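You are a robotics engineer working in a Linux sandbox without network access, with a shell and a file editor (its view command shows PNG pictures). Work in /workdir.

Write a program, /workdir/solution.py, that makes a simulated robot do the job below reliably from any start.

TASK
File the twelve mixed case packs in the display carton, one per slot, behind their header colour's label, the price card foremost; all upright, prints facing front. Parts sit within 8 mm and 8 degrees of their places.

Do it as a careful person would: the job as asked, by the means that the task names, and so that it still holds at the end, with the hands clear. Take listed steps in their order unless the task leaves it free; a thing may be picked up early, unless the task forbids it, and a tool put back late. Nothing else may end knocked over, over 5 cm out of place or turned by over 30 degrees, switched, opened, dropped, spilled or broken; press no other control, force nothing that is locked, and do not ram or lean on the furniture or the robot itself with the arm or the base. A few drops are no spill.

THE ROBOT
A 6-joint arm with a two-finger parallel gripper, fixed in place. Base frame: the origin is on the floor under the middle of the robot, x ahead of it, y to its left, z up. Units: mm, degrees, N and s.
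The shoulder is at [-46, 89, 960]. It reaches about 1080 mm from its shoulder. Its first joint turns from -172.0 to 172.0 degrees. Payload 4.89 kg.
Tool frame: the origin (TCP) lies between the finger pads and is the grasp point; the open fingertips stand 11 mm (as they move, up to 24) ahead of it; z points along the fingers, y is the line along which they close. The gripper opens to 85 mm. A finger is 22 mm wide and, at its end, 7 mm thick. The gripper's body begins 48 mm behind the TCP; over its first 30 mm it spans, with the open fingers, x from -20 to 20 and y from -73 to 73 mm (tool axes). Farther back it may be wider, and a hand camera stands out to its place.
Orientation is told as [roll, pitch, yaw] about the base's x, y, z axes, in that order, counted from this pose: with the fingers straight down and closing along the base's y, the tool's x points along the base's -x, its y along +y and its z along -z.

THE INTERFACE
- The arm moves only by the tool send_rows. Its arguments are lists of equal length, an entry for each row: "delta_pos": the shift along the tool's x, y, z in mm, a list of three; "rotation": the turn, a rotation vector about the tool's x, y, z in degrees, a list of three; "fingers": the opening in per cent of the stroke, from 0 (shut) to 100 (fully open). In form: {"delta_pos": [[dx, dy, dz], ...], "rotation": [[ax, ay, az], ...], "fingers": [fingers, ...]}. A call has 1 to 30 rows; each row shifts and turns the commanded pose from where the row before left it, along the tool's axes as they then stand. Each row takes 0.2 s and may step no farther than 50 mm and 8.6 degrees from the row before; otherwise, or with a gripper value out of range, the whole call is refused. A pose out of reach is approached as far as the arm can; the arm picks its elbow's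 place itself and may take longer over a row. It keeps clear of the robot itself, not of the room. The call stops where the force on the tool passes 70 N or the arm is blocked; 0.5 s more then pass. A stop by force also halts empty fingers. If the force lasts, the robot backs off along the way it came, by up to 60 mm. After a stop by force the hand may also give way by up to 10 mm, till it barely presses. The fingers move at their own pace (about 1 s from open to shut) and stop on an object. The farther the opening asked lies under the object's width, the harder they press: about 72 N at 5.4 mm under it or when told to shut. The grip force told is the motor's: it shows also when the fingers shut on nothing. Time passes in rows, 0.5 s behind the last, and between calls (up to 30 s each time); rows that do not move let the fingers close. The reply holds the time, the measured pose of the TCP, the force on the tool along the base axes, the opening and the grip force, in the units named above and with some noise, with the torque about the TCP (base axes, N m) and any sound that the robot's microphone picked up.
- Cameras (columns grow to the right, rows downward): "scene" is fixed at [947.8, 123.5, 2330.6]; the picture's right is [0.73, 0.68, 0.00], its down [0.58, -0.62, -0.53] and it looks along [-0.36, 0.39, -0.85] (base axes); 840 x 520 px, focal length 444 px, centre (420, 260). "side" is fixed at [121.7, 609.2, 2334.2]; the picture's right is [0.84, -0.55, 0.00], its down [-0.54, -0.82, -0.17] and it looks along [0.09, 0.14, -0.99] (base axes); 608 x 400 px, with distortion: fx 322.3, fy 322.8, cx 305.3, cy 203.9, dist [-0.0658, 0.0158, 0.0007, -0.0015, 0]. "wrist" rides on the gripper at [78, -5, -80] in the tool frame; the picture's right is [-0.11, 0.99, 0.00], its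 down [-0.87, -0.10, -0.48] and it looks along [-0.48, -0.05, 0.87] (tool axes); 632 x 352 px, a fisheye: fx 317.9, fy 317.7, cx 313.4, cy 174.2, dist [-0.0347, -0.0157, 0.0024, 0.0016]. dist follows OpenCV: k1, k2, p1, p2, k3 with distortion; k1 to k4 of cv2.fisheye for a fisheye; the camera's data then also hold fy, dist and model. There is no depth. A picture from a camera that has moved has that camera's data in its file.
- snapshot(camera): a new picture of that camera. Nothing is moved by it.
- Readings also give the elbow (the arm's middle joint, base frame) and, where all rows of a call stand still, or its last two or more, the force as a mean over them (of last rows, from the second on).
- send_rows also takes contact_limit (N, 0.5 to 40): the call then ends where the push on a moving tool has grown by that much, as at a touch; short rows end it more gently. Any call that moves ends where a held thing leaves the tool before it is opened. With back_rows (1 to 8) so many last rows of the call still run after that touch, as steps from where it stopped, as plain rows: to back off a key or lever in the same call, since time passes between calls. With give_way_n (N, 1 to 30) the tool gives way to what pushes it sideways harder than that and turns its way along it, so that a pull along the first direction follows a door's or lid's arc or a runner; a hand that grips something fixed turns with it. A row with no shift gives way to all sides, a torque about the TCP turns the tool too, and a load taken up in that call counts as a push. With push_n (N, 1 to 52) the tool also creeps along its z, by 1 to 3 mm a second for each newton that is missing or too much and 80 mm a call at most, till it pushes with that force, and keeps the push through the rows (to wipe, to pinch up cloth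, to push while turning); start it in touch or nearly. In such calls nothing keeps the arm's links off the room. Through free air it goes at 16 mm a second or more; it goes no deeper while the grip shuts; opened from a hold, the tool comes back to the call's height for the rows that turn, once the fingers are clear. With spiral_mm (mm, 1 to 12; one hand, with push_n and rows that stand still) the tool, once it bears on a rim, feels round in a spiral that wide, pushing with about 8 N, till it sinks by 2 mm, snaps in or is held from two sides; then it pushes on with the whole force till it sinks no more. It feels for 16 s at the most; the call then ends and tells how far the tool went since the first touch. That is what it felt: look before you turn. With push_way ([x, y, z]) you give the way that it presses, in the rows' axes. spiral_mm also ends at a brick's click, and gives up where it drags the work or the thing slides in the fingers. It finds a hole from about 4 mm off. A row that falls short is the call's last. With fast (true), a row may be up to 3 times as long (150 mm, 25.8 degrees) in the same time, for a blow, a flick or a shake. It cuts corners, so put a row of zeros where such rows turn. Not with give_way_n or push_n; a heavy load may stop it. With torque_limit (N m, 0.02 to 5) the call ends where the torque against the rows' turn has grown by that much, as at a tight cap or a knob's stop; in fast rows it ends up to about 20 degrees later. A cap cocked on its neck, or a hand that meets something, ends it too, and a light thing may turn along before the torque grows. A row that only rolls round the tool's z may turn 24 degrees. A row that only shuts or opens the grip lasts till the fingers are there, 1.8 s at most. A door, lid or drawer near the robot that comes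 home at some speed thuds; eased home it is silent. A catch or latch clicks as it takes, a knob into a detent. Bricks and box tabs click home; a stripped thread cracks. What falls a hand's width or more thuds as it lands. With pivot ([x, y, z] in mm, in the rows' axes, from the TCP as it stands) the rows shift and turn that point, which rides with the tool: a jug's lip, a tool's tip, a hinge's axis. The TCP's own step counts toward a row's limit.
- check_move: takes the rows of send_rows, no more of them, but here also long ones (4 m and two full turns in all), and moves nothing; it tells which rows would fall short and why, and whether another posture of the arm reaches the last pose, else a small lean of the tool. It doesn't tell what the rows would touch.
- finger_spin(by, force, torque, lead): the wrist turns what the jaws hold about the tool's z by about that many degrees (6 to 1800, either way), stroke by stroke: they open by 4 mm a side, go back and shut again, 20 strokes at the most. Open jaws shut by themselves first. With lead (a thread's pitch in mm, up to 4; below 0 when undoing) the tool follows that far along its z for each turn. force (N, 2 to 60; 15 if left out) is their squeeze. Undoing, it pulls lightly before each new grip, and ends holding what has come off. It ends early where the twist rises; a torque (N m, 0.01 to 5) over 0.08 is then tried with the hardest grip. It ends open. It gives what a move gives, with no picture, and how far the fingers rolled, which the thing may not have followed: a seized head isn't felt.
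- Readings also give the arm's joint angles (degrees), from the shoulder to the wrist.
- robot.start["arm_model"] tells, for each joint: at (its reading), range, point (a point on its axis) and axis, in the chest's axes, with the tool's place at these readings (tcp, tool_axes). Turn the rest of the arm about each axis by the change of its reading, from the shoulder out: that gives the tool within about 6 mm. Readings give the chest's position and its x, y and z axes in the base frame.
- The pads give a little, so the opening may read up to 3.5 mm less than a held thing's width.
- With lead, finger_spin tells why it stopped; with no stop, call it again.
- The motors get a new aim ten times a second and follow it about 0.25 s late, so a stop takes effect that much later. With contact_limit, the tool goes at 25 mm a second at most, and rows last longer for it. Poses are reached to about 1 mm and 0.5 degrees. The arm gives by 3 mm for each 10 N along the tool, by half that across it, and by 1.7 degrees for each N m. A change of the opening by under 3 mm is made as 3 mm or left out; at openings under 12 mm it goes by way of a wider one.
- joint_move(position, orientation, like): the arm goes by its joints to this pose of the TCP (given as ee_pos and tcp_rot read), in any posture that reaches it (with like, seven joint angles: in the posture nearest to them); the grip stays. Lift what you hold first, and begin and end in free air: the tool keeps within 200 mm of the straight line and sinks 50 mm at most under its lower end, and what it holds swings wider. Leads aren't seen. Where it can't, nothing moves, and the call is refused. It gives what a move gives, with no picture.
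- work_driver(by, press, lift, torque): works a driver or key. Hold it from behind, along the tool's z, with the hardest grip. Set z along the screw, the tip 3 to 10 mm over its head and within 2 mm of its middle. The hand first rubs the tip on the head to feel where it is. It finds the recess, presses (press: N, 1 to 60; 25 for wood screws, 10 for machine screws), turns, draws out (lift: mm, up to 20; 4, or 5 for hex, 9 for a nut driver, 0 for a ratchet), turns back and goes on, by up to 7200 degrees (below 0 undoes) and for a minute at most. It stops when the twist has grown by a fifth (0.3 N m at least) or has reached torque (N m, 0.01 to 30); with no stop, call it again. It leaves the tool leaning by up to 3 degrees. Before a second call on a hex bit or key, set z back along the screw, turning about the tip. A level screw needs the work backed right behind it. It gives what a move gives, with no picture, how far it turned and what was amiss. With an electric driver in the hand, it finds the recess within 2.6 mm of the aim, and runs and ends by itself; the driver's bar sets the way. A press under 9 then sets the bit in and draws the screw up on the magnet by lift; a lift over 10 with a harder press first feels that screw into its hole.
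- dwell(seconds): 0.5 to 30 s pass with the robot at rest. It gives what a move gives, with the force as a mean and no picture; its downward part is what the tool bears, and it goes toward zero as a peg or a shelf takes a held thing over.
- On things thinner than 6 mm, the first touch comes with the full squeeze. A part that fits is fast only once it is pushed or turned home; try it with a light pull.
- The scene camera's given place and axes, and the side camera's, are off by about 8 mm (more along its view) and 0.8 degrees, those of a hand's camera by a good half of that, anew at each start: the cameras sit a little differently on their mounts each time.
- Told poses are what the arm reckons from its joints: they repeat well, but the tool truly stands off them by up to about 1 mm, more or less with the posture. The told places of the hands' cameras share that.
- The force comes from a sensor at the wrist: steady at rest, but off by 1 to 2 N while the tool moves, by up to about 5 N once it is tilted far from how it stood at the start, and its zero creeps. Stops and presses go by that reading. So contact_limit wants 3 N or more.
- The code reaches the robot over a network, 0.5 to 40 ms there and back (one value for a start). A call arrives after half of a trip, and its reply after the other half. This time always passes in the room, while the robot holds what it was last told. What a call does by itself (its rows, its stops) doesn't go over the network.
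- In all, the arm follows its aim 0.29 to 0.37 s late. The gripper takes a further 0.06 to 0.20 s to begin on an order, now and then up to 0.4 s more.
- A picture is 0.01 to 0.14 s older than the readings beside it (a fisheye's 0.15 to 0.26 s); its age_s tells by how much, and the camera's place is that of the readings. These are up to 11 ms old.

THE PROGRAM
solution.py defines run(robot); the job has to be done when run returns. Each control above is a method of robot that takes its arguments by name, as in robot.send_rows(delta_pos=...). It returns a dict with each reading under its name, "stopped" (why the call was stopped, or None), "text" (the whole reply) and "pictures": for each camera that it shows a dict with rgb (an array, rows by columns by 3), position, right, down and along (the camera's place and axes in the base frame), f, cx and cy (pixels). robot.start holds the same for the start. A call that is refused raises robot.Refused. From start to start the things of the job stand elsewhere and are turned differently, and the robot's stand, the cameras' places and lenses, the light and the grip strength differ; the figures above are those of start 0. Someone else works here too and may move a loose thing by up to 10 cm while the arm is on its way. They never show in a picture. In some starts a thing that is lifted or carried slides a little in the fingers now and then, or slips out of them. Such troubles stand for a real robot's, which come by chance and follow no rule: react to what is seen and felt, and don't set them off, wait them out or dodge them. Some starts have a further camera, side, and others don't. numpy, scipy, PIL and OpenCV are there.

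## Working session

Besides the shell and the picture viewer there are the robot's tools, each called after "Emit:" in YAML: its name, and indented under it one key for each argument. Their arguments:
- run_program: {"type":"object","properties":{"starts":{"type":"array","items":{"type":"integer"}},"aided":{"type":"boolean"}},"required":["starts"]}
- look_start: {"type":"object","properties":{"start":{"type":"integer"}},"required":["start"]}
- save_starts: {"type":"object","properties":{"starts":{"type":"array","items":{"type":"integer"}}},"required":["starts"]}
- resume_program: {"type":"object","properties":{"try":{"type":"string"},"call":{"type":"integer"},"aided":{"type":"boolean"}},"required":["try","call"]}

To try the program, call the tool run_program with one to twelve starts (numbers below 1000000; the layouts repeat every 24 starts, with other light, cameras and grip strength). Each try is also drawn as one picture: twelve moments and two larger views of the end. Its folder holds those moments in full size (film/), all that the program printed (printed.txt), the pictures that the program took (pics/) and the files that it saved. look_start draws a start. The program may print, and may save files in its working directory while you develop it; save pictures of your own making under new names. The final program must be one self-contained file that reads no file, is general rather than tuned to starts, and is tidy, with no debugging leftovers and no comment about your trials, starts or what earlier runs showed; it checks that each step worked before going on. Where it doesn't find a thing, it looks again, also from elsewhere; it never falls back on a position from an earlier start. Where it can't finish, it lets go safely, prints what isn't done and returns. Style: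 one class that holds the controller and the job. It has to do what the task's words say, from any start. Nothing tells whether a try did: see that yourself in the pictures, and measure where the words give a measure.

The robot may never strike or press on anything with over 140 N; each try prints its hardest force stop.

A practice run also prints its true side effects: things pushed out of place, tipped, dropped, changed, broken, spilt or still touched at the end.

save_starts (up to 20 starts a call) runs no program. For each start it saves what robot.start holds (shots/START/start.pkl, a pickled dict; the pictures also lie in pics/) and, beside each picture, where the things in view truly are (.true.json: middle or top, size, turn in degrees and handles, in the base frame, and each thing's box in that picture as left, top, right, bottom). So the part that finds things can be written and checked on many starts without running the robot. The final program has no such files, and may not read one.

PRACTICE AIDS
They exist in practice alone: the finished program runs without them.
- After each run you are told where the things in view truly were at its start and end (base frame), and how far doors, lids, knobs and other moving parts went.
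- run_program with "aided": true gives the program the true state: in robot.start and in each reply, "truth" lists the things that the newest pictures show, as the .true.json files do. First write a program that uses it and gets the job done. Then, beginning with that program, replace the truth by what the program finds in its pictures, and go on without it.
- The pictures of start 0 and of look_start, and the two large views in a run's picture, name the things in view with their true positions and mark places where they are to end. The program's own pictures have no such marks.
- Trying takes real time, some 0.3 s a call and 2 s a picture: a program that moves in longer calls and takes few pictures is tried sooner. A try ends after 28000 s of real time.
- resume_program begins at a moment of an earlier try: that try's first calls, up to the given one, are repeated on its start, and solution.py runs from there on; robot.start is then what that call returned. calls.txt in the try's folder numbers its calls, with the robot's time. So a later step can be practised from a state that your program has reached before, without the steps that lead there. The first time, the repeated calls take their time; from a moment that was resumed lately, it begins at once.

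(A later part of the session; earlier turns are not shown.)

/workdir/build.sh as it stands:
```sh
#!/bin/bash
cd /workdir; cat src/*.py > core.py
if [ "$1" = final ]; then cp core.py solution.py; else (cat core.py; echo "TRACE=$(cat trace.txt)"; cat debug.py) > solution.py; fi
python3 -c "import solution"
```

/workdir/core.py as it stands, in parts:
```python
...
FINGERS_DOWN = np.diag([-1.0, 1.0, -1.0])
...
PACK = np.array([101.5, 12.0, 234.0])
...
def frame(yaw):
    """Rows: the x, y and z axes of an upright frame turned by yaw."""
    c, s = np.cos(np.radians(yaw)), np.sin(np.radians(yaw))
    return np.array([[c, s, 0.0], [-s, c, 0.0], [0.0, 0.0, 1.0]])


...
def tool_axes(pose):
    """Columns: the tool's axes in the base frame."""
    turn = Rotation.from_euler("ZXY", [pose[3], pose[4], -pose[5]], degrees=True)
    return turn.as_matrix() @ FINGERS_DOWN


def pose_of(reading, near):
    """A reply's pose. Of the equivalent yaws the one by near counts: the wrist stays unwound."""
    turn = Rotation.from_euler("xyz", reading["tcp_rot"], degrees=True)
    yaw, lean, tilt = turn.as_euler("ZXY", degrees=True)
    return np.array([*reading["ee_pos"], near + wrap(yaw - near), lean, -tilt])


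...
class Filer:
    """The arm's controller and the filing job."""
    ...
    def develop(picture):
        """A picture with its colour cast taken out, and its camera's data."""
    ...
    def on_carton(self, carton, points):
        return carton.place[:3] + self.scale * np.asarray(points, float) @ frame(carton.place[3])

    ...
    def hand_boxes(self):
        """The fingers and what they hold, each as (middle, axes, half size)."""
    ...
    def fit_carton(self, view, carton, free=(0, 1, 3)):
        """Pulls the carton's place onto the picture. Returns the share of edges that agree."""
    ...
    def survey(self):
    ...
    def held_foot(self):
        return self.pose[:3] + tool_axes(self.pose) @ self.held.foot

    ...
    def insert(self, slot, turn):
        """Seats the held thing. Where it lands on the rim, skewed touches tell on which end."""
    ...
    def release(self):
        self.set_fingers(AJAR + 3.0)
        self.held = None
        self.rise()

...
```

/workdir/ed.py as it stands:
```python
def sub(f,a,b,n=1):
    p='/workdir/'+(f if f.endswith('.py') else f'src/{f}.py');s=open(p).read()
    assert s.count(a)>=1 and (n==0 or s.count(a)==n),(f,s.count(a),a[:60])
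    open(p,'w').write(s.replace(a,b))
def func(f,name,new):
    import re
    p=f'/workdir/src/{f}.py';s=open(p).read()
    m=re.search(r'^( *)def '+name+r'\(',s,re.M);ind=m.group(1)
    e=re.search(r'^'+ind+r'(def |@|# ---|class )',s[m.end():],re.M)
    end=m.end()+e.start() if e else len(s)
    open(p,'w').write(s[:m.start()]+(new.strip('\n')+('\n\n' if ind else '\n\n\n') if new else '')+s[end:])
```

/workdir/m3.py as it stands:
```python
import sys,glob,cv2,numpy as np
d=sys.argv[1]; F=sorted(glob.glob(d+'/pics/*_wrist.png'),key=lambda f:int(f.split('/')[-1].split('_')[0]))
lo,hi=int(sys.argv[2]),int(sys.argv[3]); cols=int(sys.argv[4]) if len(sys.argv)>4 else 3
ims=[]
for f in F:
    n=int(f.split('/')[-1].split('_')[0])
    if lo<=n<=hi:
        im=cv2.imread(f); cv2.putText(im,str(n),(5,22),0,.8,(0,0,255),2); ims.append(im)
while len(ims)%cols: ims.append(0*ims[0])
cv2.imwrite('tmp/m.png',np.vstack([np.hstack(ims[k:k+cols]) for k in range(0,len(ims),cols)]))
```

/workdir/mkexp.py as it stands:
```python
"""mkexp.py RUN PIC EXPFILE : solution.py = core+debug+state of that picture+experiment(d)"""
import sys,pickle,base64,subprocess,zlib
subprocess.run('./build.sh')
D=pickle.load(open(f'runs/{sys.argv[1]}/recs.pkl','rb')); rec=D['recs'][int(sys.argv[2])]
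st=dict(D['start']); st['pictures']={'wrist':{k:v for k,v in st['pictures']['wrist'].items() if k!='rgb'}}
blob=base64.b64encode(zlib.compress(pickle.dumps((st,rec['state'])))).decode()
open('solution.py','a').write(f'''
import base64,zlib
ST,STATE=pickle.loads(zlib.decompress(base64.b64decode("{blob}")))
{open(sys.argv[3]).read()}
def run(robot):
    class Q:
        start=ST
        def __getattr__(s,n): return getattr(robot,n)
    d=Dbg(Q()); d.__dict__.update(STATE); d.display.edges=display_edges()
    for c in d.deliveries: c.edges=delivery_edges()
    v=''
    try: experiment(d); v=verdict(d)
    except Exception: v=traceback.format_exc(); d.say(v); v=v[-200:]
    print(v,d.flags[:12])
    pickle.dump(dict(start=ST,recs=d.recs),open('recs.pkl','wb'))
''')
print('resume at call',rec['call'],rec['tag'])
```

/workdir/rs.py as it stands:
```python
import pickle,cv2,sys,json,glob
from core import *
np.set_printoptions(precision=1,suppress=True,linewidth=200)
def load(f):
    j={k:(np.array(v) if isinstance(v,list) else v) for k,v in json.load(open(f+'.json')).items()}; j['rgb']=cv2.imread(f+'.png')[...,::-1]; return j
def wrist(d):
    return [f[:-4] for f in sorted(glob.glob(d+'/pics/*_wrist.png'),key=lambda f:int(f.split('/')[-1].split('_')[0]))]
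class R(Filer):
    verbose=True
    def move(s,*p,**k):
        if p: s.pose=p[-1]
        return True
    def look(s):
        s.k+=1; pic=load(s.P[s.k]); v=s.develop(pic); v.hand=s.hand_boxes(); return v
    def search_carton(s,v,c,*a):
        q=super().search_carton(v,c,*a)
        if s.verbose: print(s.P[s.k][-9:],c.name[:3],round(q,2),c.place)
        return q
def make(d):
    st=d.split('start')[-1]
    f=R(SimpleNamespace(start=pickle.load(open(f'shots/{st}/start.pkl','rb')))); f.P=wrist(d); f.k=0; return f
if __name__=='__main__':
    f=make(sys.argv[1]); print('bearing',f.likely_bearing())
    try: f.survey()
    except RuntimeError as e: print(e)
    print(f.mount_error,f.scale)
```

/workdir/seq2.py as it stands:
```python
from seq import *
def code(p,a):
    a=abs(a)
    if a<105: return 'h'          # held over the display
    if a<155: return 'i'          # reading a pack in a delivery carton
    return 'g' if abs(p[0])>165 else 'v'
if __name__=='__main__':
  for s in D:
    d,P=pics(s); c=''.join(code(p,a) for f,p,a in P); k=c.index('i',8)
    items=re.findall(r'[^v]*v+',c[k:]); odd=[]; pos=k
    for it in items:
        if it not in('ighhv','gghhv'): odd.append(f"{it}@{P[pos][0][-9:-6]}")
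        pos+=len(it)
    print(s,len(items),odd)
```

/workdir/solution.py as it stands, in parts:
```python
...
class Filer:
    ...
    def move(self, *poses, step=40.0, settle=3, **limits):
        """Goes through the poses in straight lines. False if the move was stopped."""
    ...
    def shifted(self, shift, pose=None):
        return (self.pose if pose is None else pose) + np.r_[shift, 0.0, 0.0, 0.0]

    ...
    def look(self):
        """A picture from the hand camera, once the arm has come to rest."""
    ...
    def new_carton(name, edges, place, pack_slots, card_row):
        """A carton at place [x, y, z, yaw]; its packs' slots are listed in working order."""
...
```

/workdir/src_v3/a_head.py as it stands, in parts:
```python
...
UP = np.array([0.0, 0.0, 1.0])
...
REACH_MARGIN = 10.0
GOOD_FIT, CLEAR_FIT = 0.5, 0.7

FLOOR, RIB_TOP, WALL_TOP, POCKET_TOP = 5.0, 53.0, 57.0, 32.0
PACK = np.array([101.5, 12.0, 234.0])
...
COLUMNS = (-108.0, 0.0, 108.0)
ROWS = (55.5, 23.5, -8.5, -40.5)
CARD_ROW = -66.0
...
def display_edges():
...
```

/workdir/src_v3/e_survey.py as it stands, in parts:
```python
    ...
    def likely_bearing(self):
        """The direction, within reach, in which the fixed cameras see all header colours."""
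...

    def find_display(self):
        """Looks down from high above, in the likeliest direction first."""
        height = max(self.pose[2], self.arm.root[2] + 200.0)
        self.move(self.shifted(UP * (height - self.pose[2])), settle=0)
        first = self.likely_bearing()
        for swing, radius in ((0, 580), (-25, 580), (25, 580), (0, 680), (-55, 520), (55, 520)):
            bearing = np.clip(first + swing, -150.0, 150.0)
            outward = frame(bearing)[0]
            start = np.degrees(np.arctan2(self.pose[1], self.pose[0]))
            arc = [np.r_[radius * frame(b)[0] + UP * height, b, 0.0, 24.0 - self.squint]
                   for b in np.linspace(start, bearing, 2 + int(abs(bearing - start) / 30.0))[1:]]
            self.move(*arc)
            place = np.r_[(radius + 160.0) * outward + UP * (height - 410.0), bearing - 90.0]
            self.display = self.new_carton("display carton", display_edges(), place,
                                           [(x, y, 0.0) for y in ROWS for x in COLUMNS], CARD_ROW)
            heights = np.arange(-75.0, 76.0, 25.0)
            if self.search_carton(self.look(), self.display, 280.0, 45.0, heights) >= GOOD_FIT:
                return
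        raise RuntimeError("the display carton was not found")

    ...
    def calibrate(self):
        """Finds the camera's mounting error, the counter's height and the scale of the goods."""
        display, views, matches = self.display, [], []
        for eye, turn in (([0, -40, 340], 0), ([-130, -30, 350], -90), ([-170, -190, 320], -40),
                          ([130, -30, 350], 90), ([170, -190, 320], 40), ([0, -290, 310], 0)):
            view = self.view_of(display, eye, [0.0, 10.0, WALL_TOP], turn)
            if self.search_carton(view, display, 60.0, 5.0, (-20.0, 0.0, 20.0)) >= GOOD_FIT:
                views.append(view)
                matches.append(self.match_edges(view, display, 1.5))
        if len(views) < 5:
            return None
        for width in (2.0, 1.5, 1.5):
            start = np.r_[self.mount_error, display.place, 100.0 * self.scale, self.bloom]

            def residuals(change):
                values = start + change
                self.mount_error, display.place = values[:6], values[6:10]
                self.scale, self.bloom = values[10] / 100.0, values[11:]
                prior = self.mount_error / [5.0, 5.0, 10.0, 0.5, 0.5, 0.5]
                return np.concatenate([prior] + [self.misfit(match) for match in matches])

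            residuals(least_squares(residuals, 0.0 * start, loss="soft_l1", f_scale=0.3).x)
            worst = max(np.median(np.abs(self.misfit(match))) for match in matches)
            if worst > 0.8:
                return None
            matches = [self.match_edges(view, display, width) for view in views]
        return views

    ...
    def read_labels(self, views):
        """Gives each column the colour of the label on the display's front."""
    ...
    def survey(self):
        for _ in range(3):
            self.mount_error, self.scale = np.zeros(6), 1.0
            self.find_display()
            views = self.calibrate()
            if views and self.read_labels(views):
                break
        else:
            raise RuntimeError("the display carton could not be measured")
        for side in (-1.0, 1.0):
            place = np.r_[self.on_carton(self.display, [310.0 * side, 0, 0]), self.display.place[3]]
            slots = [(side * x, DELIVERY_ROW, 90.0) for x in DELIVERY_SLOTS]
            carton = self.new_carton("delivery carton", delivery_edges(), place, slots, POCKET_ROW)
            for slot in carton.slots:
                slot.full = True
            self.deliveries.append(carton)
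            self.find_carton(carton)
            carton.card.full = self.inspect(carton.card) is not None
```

```bash
cd /workdir && cat seq.py; sed -i "s/('ighhv','gghhv')/('ighhhhv','gghhhv')/" seq2.py; E=tmp/ends039.txt python3 seq2.py
```

```text
import glob,json,numpy as np,re
from core import frame,wrap
D={int(l.split('|')[0]):np.array(l.split('|')[3].split(),float) for f in sorted(glob.glob(__import__('os').environ.get('E','tmp/ends0*.txt'))) for l in open(f)}
def pics(s):
    d=sorted(glob.glob(f'runs/*_start{s}'))[0]; out=[]
    for f in sorted(glob.glob(d+'/pics/*_wrist.json'),key=lambda f:int(re.findall(r'(\d+)_wrist',f)[0])):
        j=json.load(open(f)); p=frame(D[s][2])@(np.array(j['position'])-[*D[s][:2],0]); r=frame(D[s][2])@np.array(j['right'])
        out.append((f[:-5],p,np.degrees(np.arctan2(r[1],r[0]))))
    return d,out
if __name__=='__main__':
    for s in D:
        d,P=pics(s); print(s,'saved',len(P),'snapshots',open(d+'/calls.txt').read().count('snapshot'),end='; ')
    print()
    for f,p,a in pics(247)[1][:34]: print(f[-9:-6],p.round(),round(a),end=' | ')
600027 14 ['iv@034', 'ggggghgggggiggghhv@041', 'iggghhhhv@137', 'iggghhv@218', 'iggghhv@275', 'iggghhv@372', 'iggghhv@417', 'iggghhv@466', 'iggghhv@510', 'iggghhv@554', 'iggghhv@603', 'iggghhv@649', 'iggghhv@694']
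600053 13 ['iggghhv@070', 'iggghhv@126', 'iggghhv@177', 'iggghhv@223', 'iggghhv@318', 'iggghhv@360', 'iggghhv@403', 'iggghhv@446', 'iggghhv@491', 'iggghhv@534', 'iggghhv@580', 'iggghhv@627']
600079 13 ['iggghhv@067', 'iggghhv@118', 'iggghhv@165', 'iggghhv@210', 'iggghhv@299', 'iggghhv@344', 'iggghhhhv@385', 'iggghhhhv@452', 'iggghhv@518', 'iggghhv@562', 'iggghhv@601', 'iggghhv@644']
600105 13 ['iggghhv@075', 'iggghhv@127', 'iggghhhhv@176', 'iggghhv@257', 'iggghhv@347', 'iggghhv@393', 'iggghhv@434', 'iggghhv@476', 'iggghhv@522', 'iggghhv@571', 'iggghhv@611', 'iggghhv@661']
600131 13 ['iggghhv@066', 'iggghhhv@119', 'iggghhv@187', 'iggghhv@233', 'iggghhv@319', 'iggghhv@361', 'iggghhv@404', 'iggghhv@445', 'iggghhv@489', 'iggghhv@532', 'iggghhv@575', 'iggghhv@617']
600157 13 ['iggghhv@069', 'iggghhv@122', 'iggghhv@171', 'iggghhv@220', 'iggghhv@322', 'iggghhv@365', 'iggghhv@406', 'iggghhv@450', 'iggghhv@506', 'iggghhv@556', 'iggghhv@601', 'iggghhhv@649']
600183 13 ['iggghhv@073', 'iggghhv@130', 'igggiigggiiggghhv@181', 'iggghhv@291', 'iggghhhhv@381', 'iggghhhhhhhhhv@476', 'iggghhv@654', 'iggiiggghhhhhhhhhv@699', 'iggghhv@888', 'iggghhv@928', 'iggghhv@969', 'iggghhv@011']
600209 13 ['igggiggghhv@050', 'iggghhhhv@114', 'iggghhv@194', 'iggghhv@237', 'iggghhv@321', 'iggghhv@364', 'iggghhv@409', 'iggghhv@449', 'iggghhv@491', 'iggghhv@534', 'iggghhv@576', 'iggghhv@619']
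600235 13 ['iggghhv@071', 'iggghhv@119', 'iggghhiggghhv@169', 'gghggghhhvv@259', 'hhhhvv@333', 'iggghhv@370', 'iggghhv@416', 'iggghhv@458', 'iggghhv@504', 'iggghhv@547', 'iggghhv@589', 'iggghhv@631', 'igggiiggghhv@679']
600261 13 ['iggghhv@064', 'iggghhv@112', 'iggghhv@161', 'iggghhv@204', 'iggghhv@288', 'iggghhv@329', 'iggghhv@371', 'iggghhv@413', 'iggghhv@453', 'iggghhv@494', 'iggghhv@536', 'iggghhv@576']
600287 13 ['iggghhv@071', 'iggghhv@122', 'iggghhv@177', 'iggghhv@225', 'iggghhv@314', 'iggghhv@362', 'iggghhv@411', 'iggghhv@458', 'iggghhv@501', 'iggghhhv@546', 'iggghhv@615', 'iggghhv@661']
```

```bash
cd /workdir && sed -i "s/('ighhhhv','gghhhv')/('iggghhv','gghhhv')/" seq2.py; E=tmp/ends039.txt python3 seq2.py; python3 rs.py runs/039_start600027; python3 m3.py runs/039_start600183 476 654 4
```

```text
600027 14 ['iv@034', 'ggggghgggggiggghhv@041', 'iggghhhhv@137']
600053 13 []
600079 13 ['iggghhhhv@385', 'iggghhhhv@452']
600105 13 ['iggghhhhv@176']
600131 13 ['iggghhhv@119']
600157 13 ['iggghhhv@649']
600183 13 ['igggiigggiiggghhv@181', 'iggghhhhv@381', 'iggghhhhhhhhhv@476', 'iggiiggghhhhhhhhhv@699']
600209 13 ['igggiggghhv@050', 'iggghhhhv@114']
600235 13 ['iggghhiggghhv@169', 'gghggghhhvv@259', 'hhhhvv@333', 'igggiiggghhv@679']
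600261 13 []
600287 13 ['iggghhhv@546']
bearing 26.0
005_wrist dis 0.46 [665.1 324.4 750.  -64. ]
009_wrist dis 0.2 [739.9  12.9 750.  -89. ]
013_wrist dis 0.83 [460.9 555.6 780.6 -39.1]
018_wrist dis 0.93 [469.9 565.4 775.8 -39. ]
022_wrist dis 0.92 [463.5 577.6 773.4 -39. ]
026_wrist dis 0.87 [451.7 568.3 769.2 -39.1]
030_wrist dis 0.92 [482.2 560.1 773.8 -39. ]
034_wrist dis 0.85 [476.4 547.2 769.1 -39. ]
037_wrist dis 0.87 [459.3 549.8 767.8 -38.9]
041_wrist del 0.89 [221.  775.4 742.2 -36. ]
046_wrist del 0.96 [221.3 776.  742.2 -35.9]
053_wrist del 0.92 [220.9 775.4 742.2 -36. ]
065_wrist del 0.7 [675.  374.3 742.2 -37.4]
068_wrist del 0.59 [707.8 356.8 742.2 -37.4]
073_wrist del 0.87 [704.3 351.3 742.2 -37.4]
077_wrist del 0.82 [704.1 351.4 742.2 -37.4]
[-0.9  2.1  3.3 -0.1  0.   0.1] 1.0808586187826468
```

View /workdir/tmp/m.png

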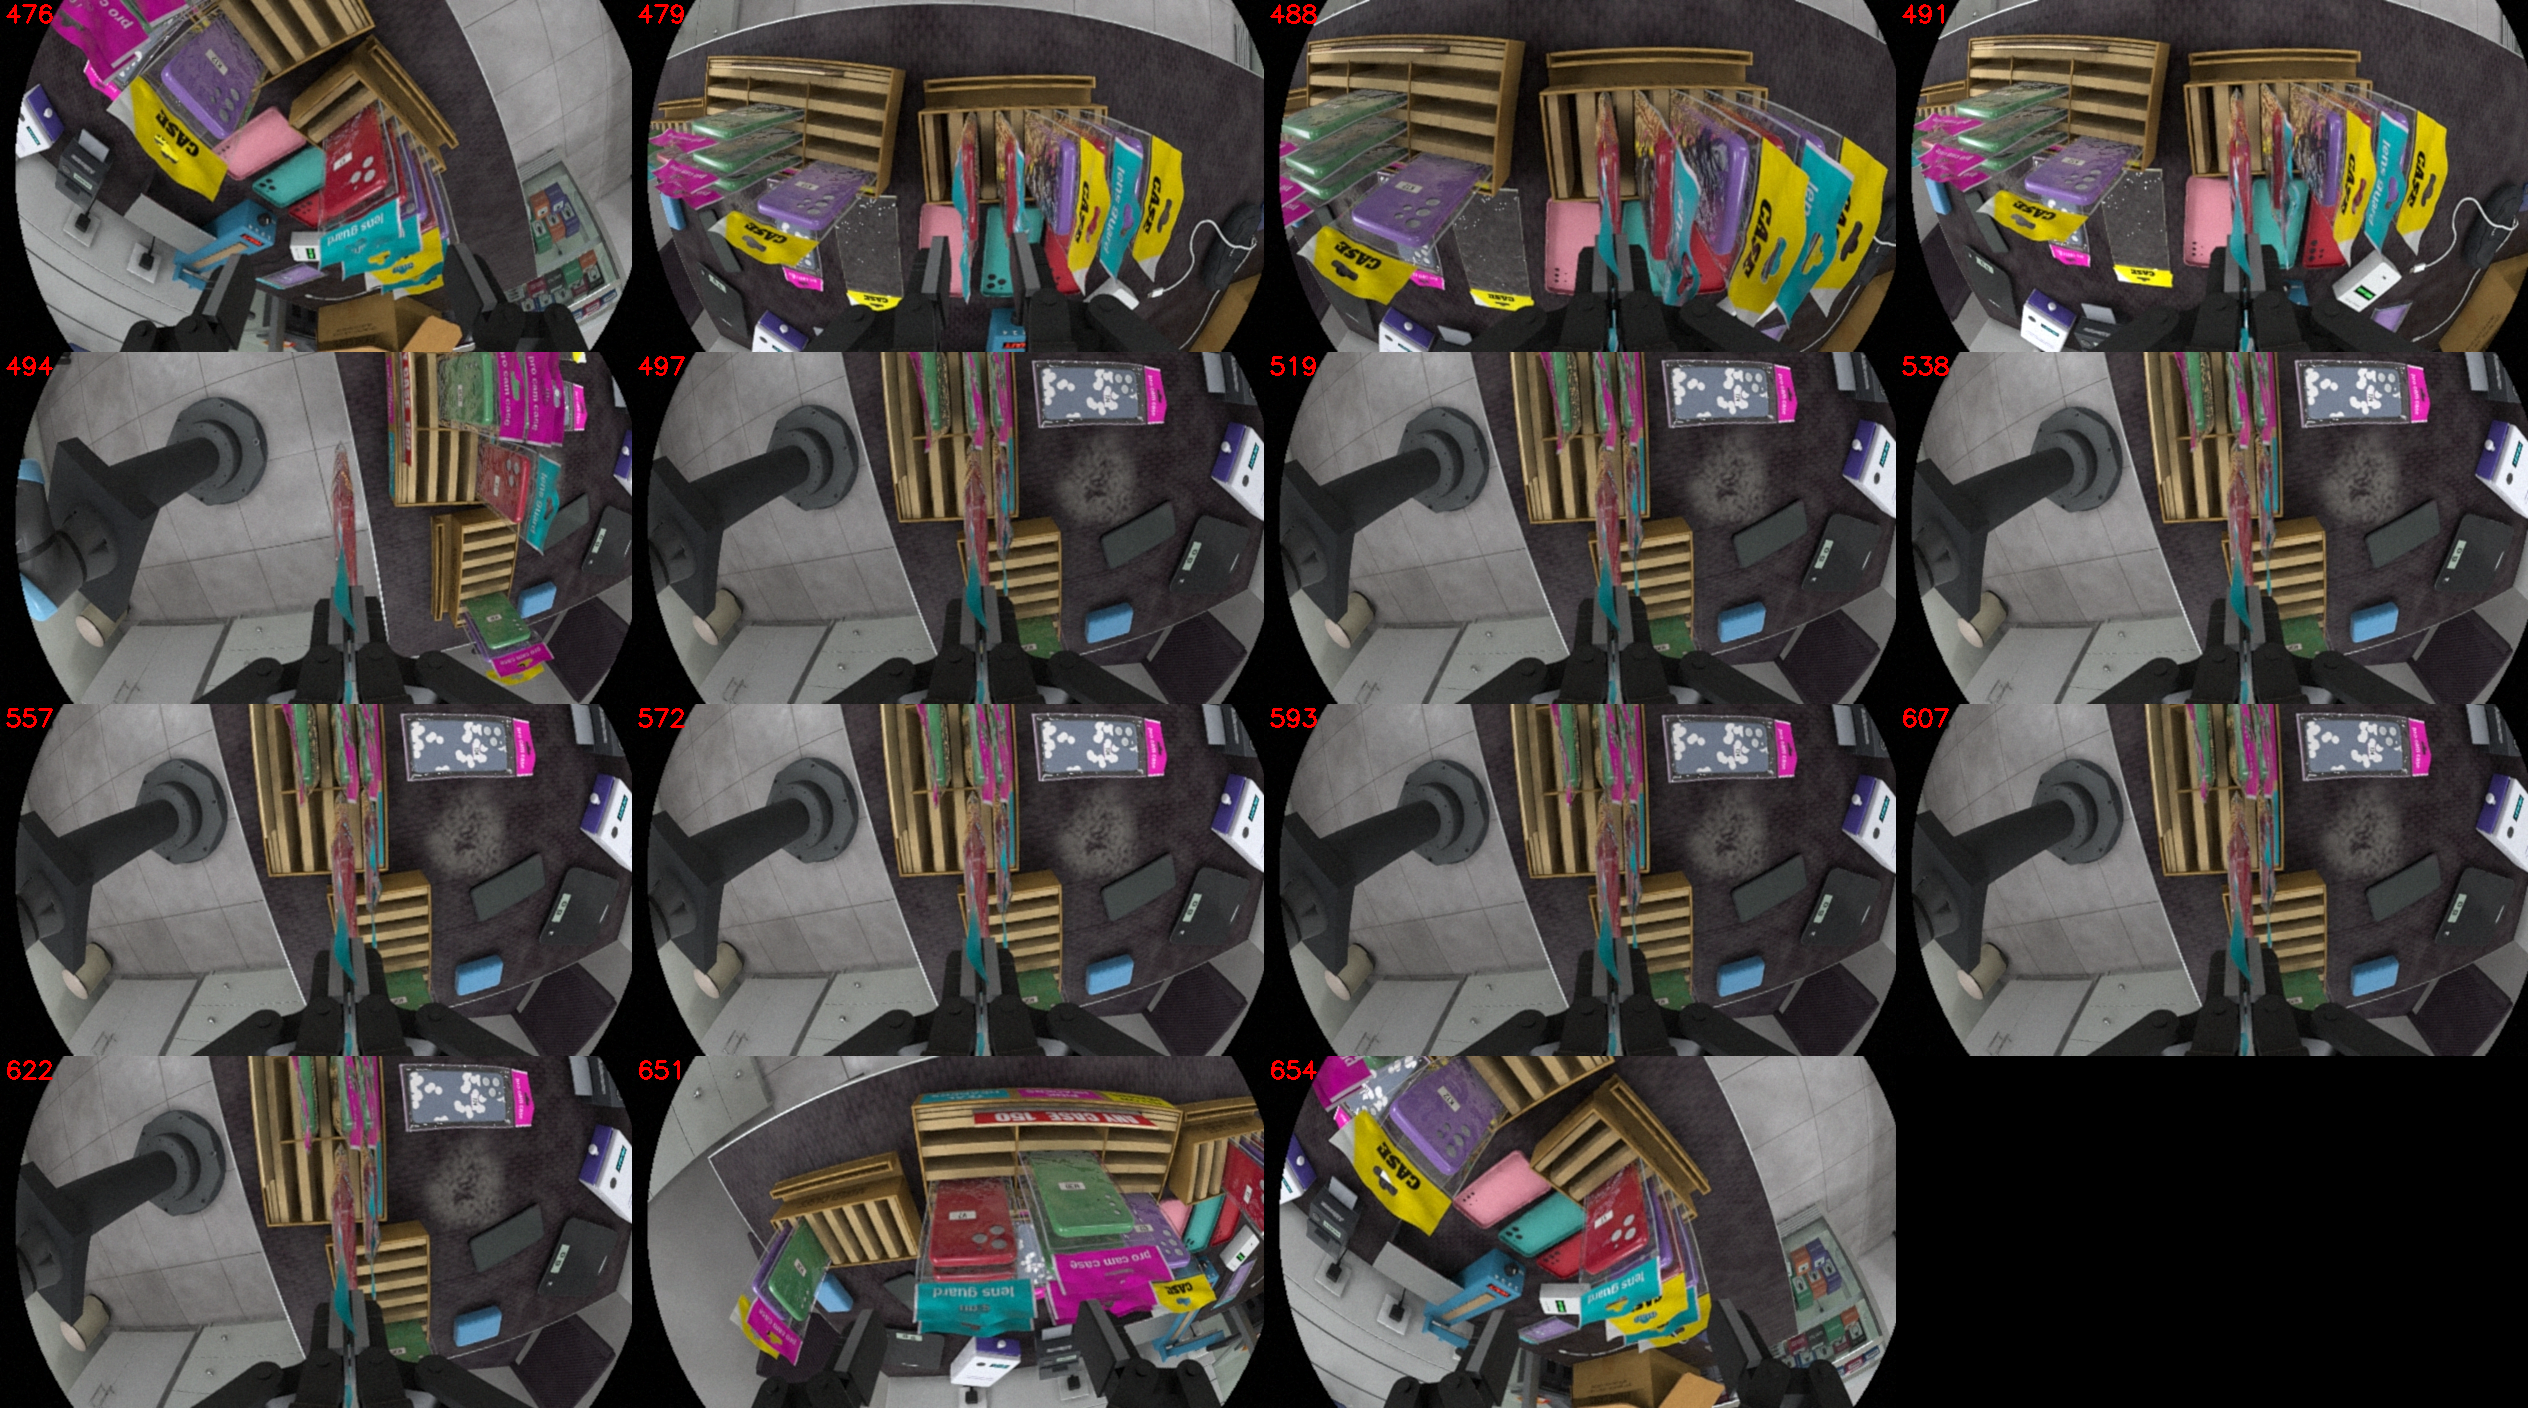

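```bash
cd /workdir && cat > al.py <<'EOF'
from rs import *
from multiprocessing import Pool
import copy
class A(R):
    verbose=False
    def search_carton(s,v,c,*a):
        q=Filer.search_carton(s,v,c,*a); s.L.append((s.P[s.k],v,c,q,c.place.copy(),c.card.full)); return q
def one(d):
    f=make(d); f.__class__=A; f.L=[]; out=[]
    try: f.survey()
    except RuntimeError: return []
    for name,v,c,q,p,full in f.L:
        if c is f.display: continue
        true=c.place.copy(); keep=c.card.full; c.card.full=full
        qs=[]
        for dx in (0,-34,34):
            c.place=true.copy(); c.place=np.r_[f.on_carton(c,[dx,0,0]),true[3]]; qs.append(round(f.fit_carton(v,c),2))
        c.place=true; c.card.full=keep
        out.append((name[5:-6],round(q,2),(frame(true[3])@(p-true)[:3])[:2],qs))
    return out
if __name__=='__main__':
    ds=sorted(glob.glob('runs/039_*')+glob.glob('runs/032_*')+glob.glob('runs/02[34]_*'))
    O=sum(Pool(4).map(one,ds),[])
    for o in O:
        if abs(o[2]).max()>3 or o[3][0]<max(o[3][1:])+.12: print(o)
    print(len(O),np.percentile([o[3][0] for o in O],[0,5,50]),np.percentile([o[3][0]-max(o[3][1:]) for o in O],[0,5,50]))
EOF
time python3 al.py
```

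```text
('023_start240/pics/061', 0.39, array([-2.3, 57.5]), [0.63, 0.0, 0.17])
('023_start243/pics/059', 0.56, array([-0.7,  0.8]), [0.56, 0.49, 0.34])
('023_start244/pics/058', 0.62, array([-0.4,  6.5]), [0.79, 0.29, 0.17])
('023_start246/pics/005', 0.39, array([0., 0.]), [0.03, 0.03, 0.04])
('023_start247/pics/060', 0.56, array([-37.7,   0.8]), [0.64, 0.55, 0.32])
('023_start247/pics/063', 0.57, array([ 0.6, -0.5]), [0.57, 0.44, 0.48])
('023_start249/pics/061', 0.64, array([ 0.5, -0.4]), [0.64, 0.56, 0.33])
('023_start250/pics/057', 0.67, array([0.7, 0.9]), [0.67, 0.6, 0.38])
('023_start251/pics/055', 0.5, array([ 1.9, 25.1]), [0.73, 0.28, 0.4])
('024_start10820/pics/057', 0.64, array([-37.2,  -0.1]), [0.76, 0.64, 0.39])
('024_start1212/pics/053', 0.5, array([ 5.1, 41.3]), [0.3, 0.0, 0.12])
('024_start13222/pics/060', 0.78, array([  0.3, -12.8]), [0.71, 0.07, 0.16])
('024_start14423/pics/056', 0.36, array([-8.2, -3.5]), [0.75, 0.25, 0.41])
('024_start2413/pics/054', 0.67, array([ -0. , -15.7]), [0.66, 0.59, 0.3])
('024_start3614/pics/032', 0.75, array([ 0.5, -0.3]), [0.75, 0.3, 0.64])
('024_start6016/pics/032', 0.53, array([73.7,  1.3]), [0.0, 0.0, 0.47])
('024_start7217/pics/056', 0.52, array([28.4,  0.4]), [0.61, 0.0, 0.42])
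('032_start30078/pics/060', 0.59, array([-0. , 17.6]), [0.84, 0.38, 0.35])
('032_start30130/pics/057', 0.67, array([0.1, 1.2]), [0.67, 0.59, 0.33])
('032_start30208/pics/034', 0.5, array([33.1, 61.1]), [0.0, 0.0, 0.45])
('032_start30260/pics/057', 0.52, array([ -0.4, -31.3]), [0.74, 0.63, 0.42])
('039_start600027/pics/005', 0.46, array([0., 0.]), [0.06, 0.07, 0.05])
('039_start600027/pics/009', 0.2, array([0., 0.]), [0.01, 0.01, 0.0])
('039_start600027/pics/065', 0.7, array([-37. ,   0.5]), [0.75, 0.7, 0.44])
('039_start600027/pics/068', 0.59, array([-0.4,  6.6]), [0.74, 0.45, 0.64])
('039_start600079/pics/057', 0.8, array([-0.4,  0.3]), [0.78, 0.69, 0.45])
('039_start600105/pics/034', 0.7, array([-0.2, -0.1]), [0.7, 0.6, 0.46])
('039_start600105/pics/060', 0.52, array([-0. , 14.4]), [0.68, 0.55, 0.31])
('039_start600105/pics/064', 0.55, array([ 0., -0.]), [0.56, 0.36, 0.46])
('039_start600157/pics/056', 0.72, array([0.7, 0.9]), [0.72, 0.66, 0.38])
253 [0.  0.6 0.9] [-0.5  0.1  0.4]
real	4m30.861s
user	8m43.447s
sys	0m5.621s
```

```bash
cd /workdir && python3 m3.py runs/039_start600235 259 370 5 && python3 -c "
import cv2; im=cv2.imread('tmp/m.png'); cv2.imwrite('tmp/m.png',cv2.resize(im,None,fx=.7,fy=.7,interpolation=cv2.INTER_AREA))"
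```

```text
(no output)
```

View /workdir/tmp/m.png

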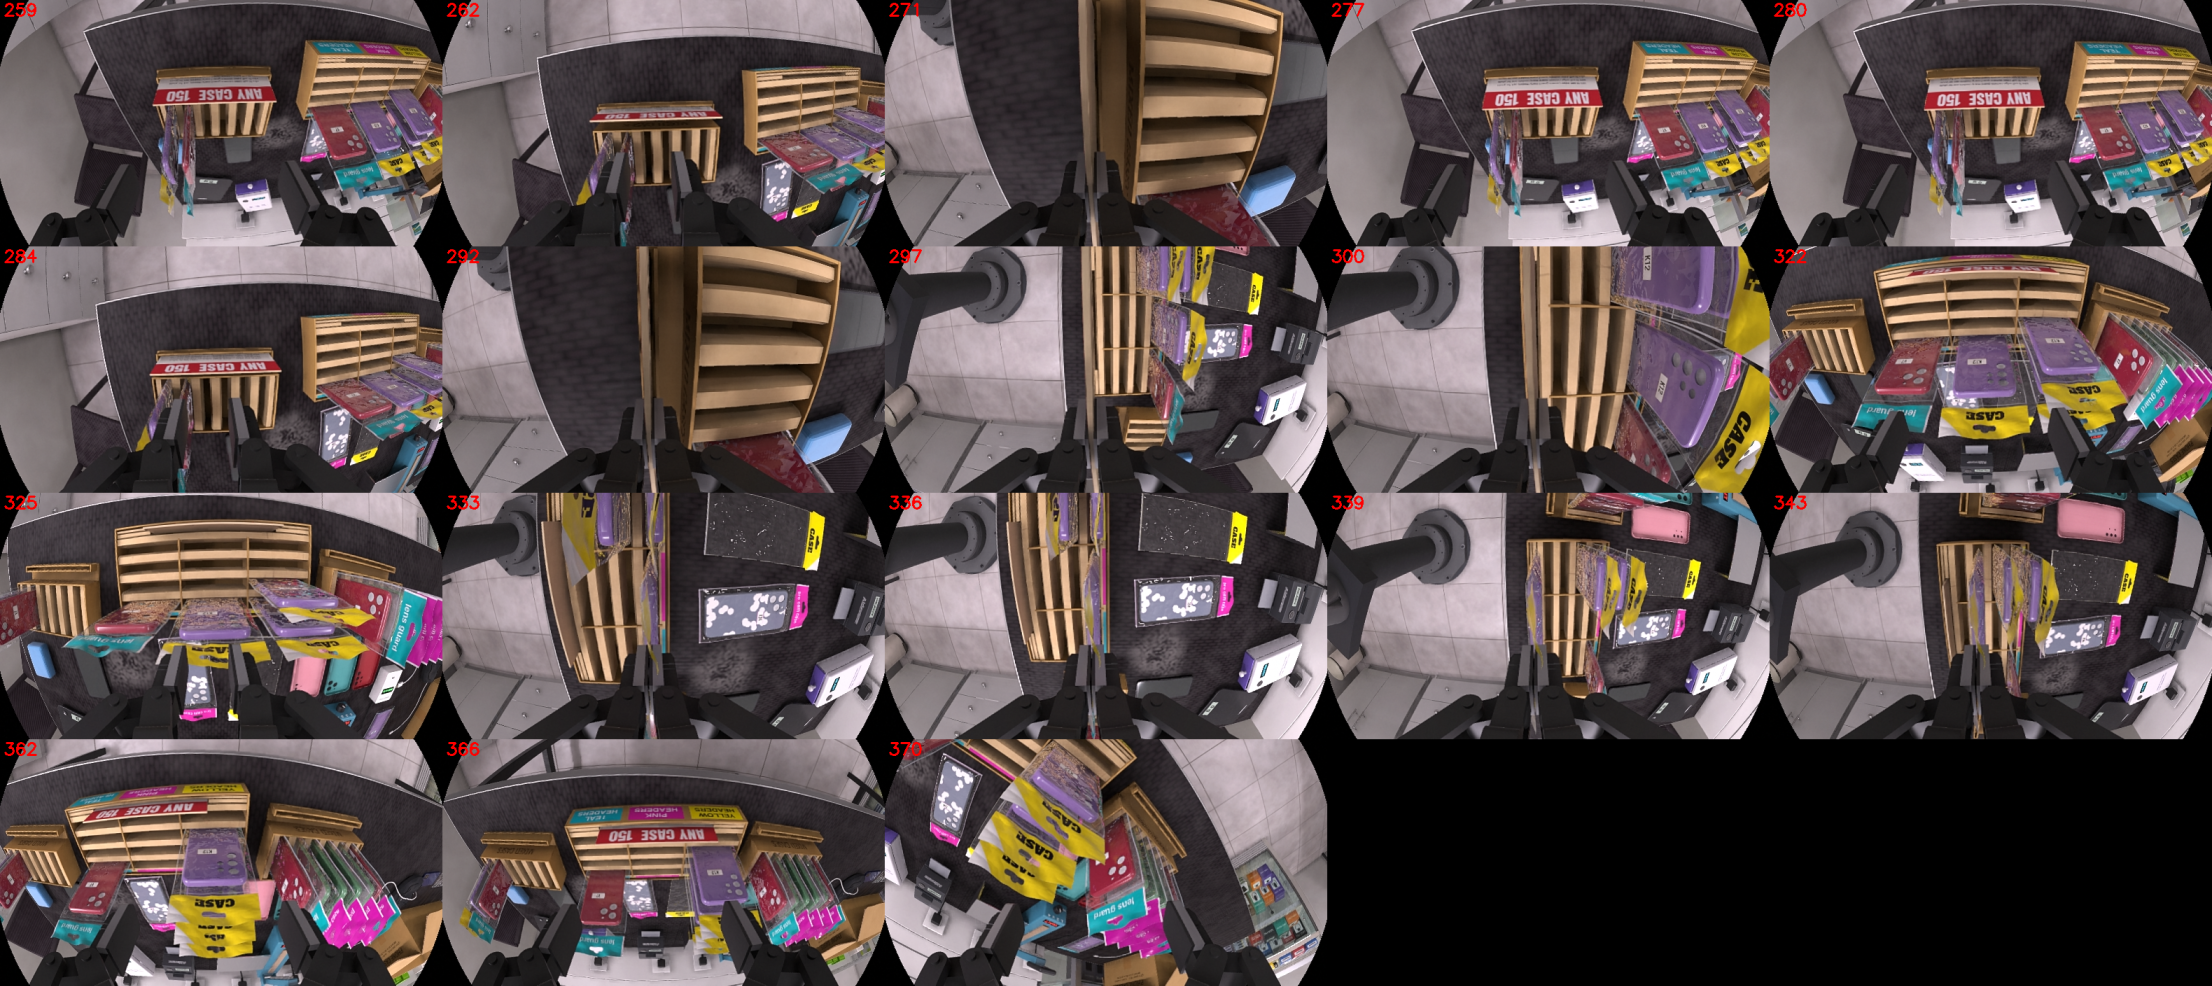

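```bash
cd /workdir && cat > e1.py <<'EOF'
from ed import *
f='src/e_survey.py'
func(f,'find_display','''    def find_display(self, bearing, radius):
        """Looks down from high above in that direction. True if the display is seen there."""
        height = max(self.pose[2], self.arm.root[2] + 200.0)
        self.move(self.shifted(UP * (height - self.pose[2])), settle=0)
        start = np.degrees(np.arctan2(self.pose[1], self.pose[0]))
        arc = [np.r_[radius * frame(b)[0] + UP * height, b, 0.0, 24.0 - self.squint]
               for b in np.linspace(start, bearing, 2 + int(abs(bearing - start) / 30.0))[1:]]
        self.move(*arc)
        place = np.r_[(radius + 160.0) * frame(bearing)[0] + UP * (height - 410.0), bearing - 90.0]
        self.display = self.new_carton("display carton", display_edges(), place,
                                       [(x, y, 0.0) for y in ROWS for x in COLUMNS], CARD_ROW)
        heights = np.arange(-75.0, 76.0, 25.0)
        return self.search_carton(self.look(), self.display, 280.0, 45.0, heights) >= GOOD_FIT
''')
sub(f,'self.search_carton(view, display, 60.0, 5.0, (-20.0, 0.0, 20.0))','self.search_carton(view, display, 160.0, 5.0, (-20.0, 0.0, 20.0))')
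sub(f,'''        for _ in range(3):
            self.mount_error, self.scale = np.zeros(6), 1.0
            self.find_display()
            views = self.calibrate()
            if views and self.read_labels(views):
                break
        else:
            raise RuntimeError("the display carton could not be measured")
''','''        first = self.likely_bearing()
        for swing, radius in 2 * OVERVIEWS:
            self.mount_error, self.scale = np.zeros(6), 1.0
            if self.find_display(np.clip(first + swing, -150.0, 150.0), radius):
                views = self.calibrate()
                if views and self.read_labels(views):
                    break
        else:
            raise RuntimeError("the display carton was not found")
''')
sub('src/a_head.py','GOOD_FIT, CLEAR_FIT = 0.5, 0.7\n','GOOD_FIT, CLEAR_FIT = 0.5, 0.7\nOVERVIEWS = ((0, 580), (-25, 580), (25, 580), (0, 680), (-55, 520), (55, 520))\n')
EOF
cat ed.py; python3 e1.py; ./build.sh final; diff good_v3.py solution.py; python3 - <<'EOF'
import re
L=[l.split() for l in open('/workdir/runs/039_start600183/calls.txt')]
import glob
F=sorted(int(f.split('/')[-1].split('_')[0]) for f in glob.glob('/workdir/runs/039_start600183/pics/*_wrist.png'))[1:]
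S=[l[0] for l in L if l[-1]=='snapshot']
print([(f,s) for f,s in zip(F,S) if 480<f<545 or 730<f<790])
EOF
```

```text
def sub(f,a,b,n=1):
    p='/workdir/'+(f if f.endswith('.py') else f'src/{f}.py');s=open(p).read()
    assert s.count(a)>=1 and (n==0 or s.count(a)==n),(f,s.count(a),a[:60])
    open(p,'w').write(s.replace(a,b))
def func(f,name,new):
    import re
    p=f'/workdir/src/{f}.py';s=open(p).read()
    m=re.search(r'^( *)def '+name+r'\(',s,re.M);ind=m.group(1)
    e=re.search(r'^'+ind+r'(def |@|# ---|class )',s[m.end():],re.M)
    end=m.end()+e.start() if e else len(s)
    open(p,'w').write(s[:m.start()]+(new.strip('\n')+('\n\n' if ind else '\n\n\n') if new else '')+s[end:])
[(488, '436'), (491, '439'), (494, '442'), (497, '445'), (519, '466'), (538, '484'), (733, '672'), (736, '675'), (739, '678'), (742, '681'), (759, '697'), (783, '720')]Traceback (most recent call last):
  File "/workdir/e1.py", line 3, in <module>
    func(f,'find_display','''    def find_display(self, bearing, radius):
    ~~~~^^^^^^^^^^^^^^^^^^^^^^^^^^^^^^^^^^^^^^^^^^^^^^^^^^^^^^^^^^^^^^^^^
            """Looks down from high above in that direction. True if the display is seen there."""
            ^^^^^^^^^^^^^^^^^^^^^^^^^^^^^^^^^^^^^^^^^^^^^^^^^^^^^^^^^^^^^^^^^^^^^^^^^^^^^^^^^^^^^^
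    ...<10 lines>...
            return self.search_carton(self.look(), self.display, 280.0, 45.0, heights) >= GOOD_FIT
            ^^^^^^^^^^^^^^^^^^^^^^^^^^^^^^^^^^^^^^^^^^^^^^^^^^^^^^^^^^^^^^^^^^^^^^^^^^^^^^^^^^^^^^
    ''')
    ^^^^
  File "/workdir/ed.py", line 7, in func
    p=f'/workdir/src/{f}.py';s=open(p).read()
                               ~~~~^^^
FileNotFoundError: [Errno 2] No such file or directory: '/workdir/src/src/e_survey.py.py'
```

```bash
cd /workdir && sed -i "s#f='src/e_survey.py'#f='e_survey'#" e1.py && python3 e1.py && ./build.sh final && diff good_v3.py solution.py | wc -l; python3 rs.py runs/039_start600001 2>&1 | head -8
cat > probe.py <<'EOF'

def run(robot):
    np.set_printoptions(precision=1,suppress=True)
    r=robot.dwell(seconds=.5); pose=pose_of(r,0); T=robot.snapshot(camera='wrist')['truth']
    t=min([t for t in T if 'topped case' in t['name']],key=lambda t:np.linalg.norm(t['centre']-pose[:3]+UP*105))
    print('pose',pose,'pack-tcp',frame(pose[3])@(t['centre']-pose[:3]),t['tilt'],t['yaw'])
    for d in T:
        if 'display' in d['name']: print('pack in display',frame(t['yaw'])@(np.array(t['centre'])-d['centre']),'tcp',frame(t['yaw'])@(pose[:3]-d['centre']),d['yaw'])
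EOF
cat core.py probe.py > solution.py
```

```text
57
bearing 82.0
005_wrist dis 0.54 [419.6 671.4 728.6 -35.4]
009_wrist dis 0.92 [497.3 603.2 733.9 -35.4]
013_wrist dis 0.91 [494.2 603.5 733.2 -35.4]
016_wrist dis 0.86 [501.1 603.9 733.3 -35.5]
020_wrist dis 0.95 [497.1 610.9 733.6 -35.5]
024_wrist dis 0.78 [499.1 611.8 733.3 -35.4]
027_wrist dis 0.85 [502.3 609.5 733.2 -35.5]
```

Emit:
resume_program:
  try: "039_start600183"
  call: 445
  aided: true

```text
start 600183: the program ran to its end; ended at 799 s after 2 calls; force stops 0; side effects: filed a2 is still touched; picture: runs/041_start600183/film.png
truly, at the start (base frame, mm): yellow-topped case pack middle [159.0, 861.0, 863.0], turned 55.0 degrees; teal-topped case pack middle [269.0, 784.0, 863.0], turned 55.0 degrees; pink-topped case pack middle [738.0, 379.0, 863.0], turned -133.0 degrees; pink-topped case pack middle [291.0, 767.0, 863.0], turned 55.0 degrees; yellow-topped case pack middle [209.0, 825.0, 863.0], turned 55.0 degrees; teal-topped case pack middle [241.0, 803.0, 863.0], turned 55.0 degrees; pink-topped case pack middle [665.0, 448.0, 863.0], turned -133.0 degrees; yellow-topped case pack middle [645.0, 467.0, 863.0], turned -133.0 degrees; teal-topped case pack middle [714.0, 402.0, 863.0], turned -133.0 degrees; yellow-topped case pack middle [763.0, 356.0, 863.0], turned -133.0 degrees; teal-topped case pack middle [187.0, 842.0, 863.0], turned 55.0 degrees; pink-topped case pack middle [690.0, 425.0, 863.0], turned -133.0 degrees; price card middle [647.0, 351.0, 791.0], turned -43.0 degrees; delivery carton middle [692.0, 399.0, 770.0], turned -43.0 degrees
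truly, at the end (base frame, mm): yellow-topped case pack middle [159.0, 861.0, 863.0], turned 55.0 degrees; teal-topped case pack middle [524.0, 515.0, 957.0], turned -49.0 degrees; pink-topped case pack middle [738.0, 379.0, 863.0], turned -133.0 degrees; pink-topped case pack middle [432.0, 576.0, 863.0], turned -50.0 degrees; yellow-topped case pack middle [209.0, 825.0, 863.0], turned 55.0 degrees; teal-topped case pack middle [241.0, 803.0, 863.0], turned 55.0 degrees; pink-topped case pack middle [475.0, 612.0, 863.0], turned -50.0 degrees; yellow-topped case pack middle [412.0, 698.0, 863.0], turned -50.0 degrees; teal-topped case pack middle [545.0, 529.0, 863.0], turned -50.0 degrees; yellow-topped case pack middle [763.0, 356.0, 863.0], turned -133.0 degrees; teal-topped case pack middle [187.0, 842.0, 863.0], turned 55.0 degrees; pink-topped case pack middle [458.0, 595.0, 863.0], turned -50.0 degrees; price card middle [388.0, 536.0, 791.0], turned -49.0 degrees; display carton middle [437.0, 579.0, 770.0], turned -50.0 degrees; delivery carton middle [692.0, 399.0, 770.0], turned -43.0 degrees; packed phone case middle [605.0, 724.0, 748.0], turned -46.0 degrees
pose [ 525.1  515.  1063.8  -49.3   -0.2    0.1] pack-tcp [  -0.7   -0.8 -106.8] 0 -49.0
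pack in display [105.4  23.7 187. ] tcp [106.1  24.5 293.8] -50.0
```

```bash
cd /workdir && cat > st183.py <<'EOF'
from rs import *
import copy,os
f=make('runs/039_start600183'); f.verbose=False; start=f.robot.start
ax=lambda p:Rotation.from_matrix(np.array([p[k] for k in('right','down','along')]).T).as_matrix()
rel=tool_axes(f.pose).T@ax(start['pictures']['wrist'])
f.survey(); base=f.display.place.copy(); print(base,f.scale,f.mount_error,f.bloom)
for s in f.display.slots:
    s.full=s.checked=(s.x,s.y) in[(-108,55.5),(0,55.5),(108,55.5),(0,23.5),(0,-8.5),(0,CARD_ROW)]
L,Rr=f.deliveries; Rr.card.full=False
for s in Rr.packs[:4]+L.packs[:2]: s.full=False
axs=tool_axes([0]*6); f.held=SimpleNamespace(size=PACK,tilt=0.,axes=axs,foot=-UP*(PACK[2]*f.scale-12.5)@axs); f.reading=dict(grip_width=2.); f.opening=0.
for n in (494,497,519,538,557,572,593,607,622):
    pic=load(f'runs/039_start600183/pics/{n}_wrist'); A=ax(pic)@rel.T; y,l,t=Rotation.from_matrix(A@FINGERS_DOWN).as_euler('ZXY',degrees=True)
    f.pose=np.r_[pic['position']-A@f.eye,y,l,-t]
    if n==497:
        os.makedirs('runs/x183',exist_ok=True)
        pickle.dump(dict(start=start,recs=[dict(call=445,tag='',state=copy.deepcopy({k:f.__dict__[k] for k in('pose','mount_error','bloom','scale','display','deliveries','held','reading','opening')}))]),open('runs/x183/recs.pkl','wb'))
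    v=f.develop(pic); v.hand=f.hand_boxes(); q=f.search_carton(v,f.display,160.,40.); d=f.display.place-base
    print(n,round(q,2),np.r_[frame(base[3])@d[:3],d[3]],'foot',frame(base[3])@(f.held_foot()-base[:3]))
EOF
python3 st183.py; cat > x3.py <<'EOF'
def experiment(d):
    d.reading=d.robot.dwell(seconds=.5); d.pose=pose_of(d.reading,d.pose[3])
    slot=[s for s in d.display.slots if (s.x,s.y)==(108,23.5)][0]
    print(d.insert(slot,0.0)); d.release()
EOF
python3 mkexp.py x183 0; sed -n 445,490p runs/039_start600183/calls.txt | tr '\n' ';'
```

```text
[438.2 580.  742.7 -49.4] 0.9969177122321322 [ 2.2 -1.5 -6.1  0.4  0.4 -0.3] [0.1 0.2]
494 0.79 [-1.7  0.1  0.   0.1] foot [ 106.1 -153.6  135.9]
497 0.8 [-1.1  0.1  0.  -0.3] foot [105.6  22.9 100.3]
519 0.79 [-1.  -0.5  0.  -0.1] foot [105.4  23.9  99.3]
538 0.76 [-1.2 -0.5  0.  -0.2] foot [105.7  22.6 100.4]
557 0.79 [-1.2 -0.3  0.  -0.2] foot [103.2  20.9  99.6]
572 0.81 [-1.2  0.2  0.  -0.3] foot [102.9  22.3  99.5]
593 0.79 [-1.1 -0.4  0.  -0.1] foot [101.5  24.3  99.3]
607 0.8 [-1.2 -0.1  0.  -0.3] foot [104.4  21.5  99.4]
622 0.78 [-1.  -0.   0.  -0.3] foot [106.1  22.3  99.8]
445 798.3 s snapshot;446 800.2 s send_rows;447 803.0 s send_rows;448 804.9 s send_rows;449 808.2 s send_rows;450 810.1 s send_rows;451 814.9 s send_rows;452 816.8 s send_rows;453 819.6 s send_rows;454 821.5 s send_rows;455 826.1 s send_rows;456 827.4 s send_rows;457 830.5 s send_rows;458 832.3 s send_rows;459 835.9 s send_rows;460 837.8 s send_rows;461 840.1 s send_rows;462 841.9 s send_rows;463 844.5 s send_rows;464 847.0 s send_rows;465 848.0 s dwell;466 848.0 s snapshot;467 849.9 s send_rows;468 851.8 s send_rows;469 853.7 s send_rows;470 857.9 s send_rows;471 859.7 s send_rows;472 866.4 s send_rows;473 868.9 s send_rows;474 870.1 s send_rows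;475 873.7 s send_rows;476 875.6 s send_rows;477 879.1 s send_rows;478 880.9 s send_rows;479 883.6 s send_rows;480 885.5 s send_rows;481 887.5 s send_rows;482 890.4 s send_rows;483 891.4 s dwell;484 891.4 s snapshot;485 893.3 s send_rows;486 896.9 s send_rows;487 898.7 s send_rows;488 900.6 s send_rows;489 902.5 s send_rows;490 909.1 s send_rows;Traceback (most recent call last):
  File "/workdir/mkexp.py", line 10, in <module>
    {open(sys.argv[3]).read()}
          ~~~~~~~~^^^
IndexError: list index out of range
```

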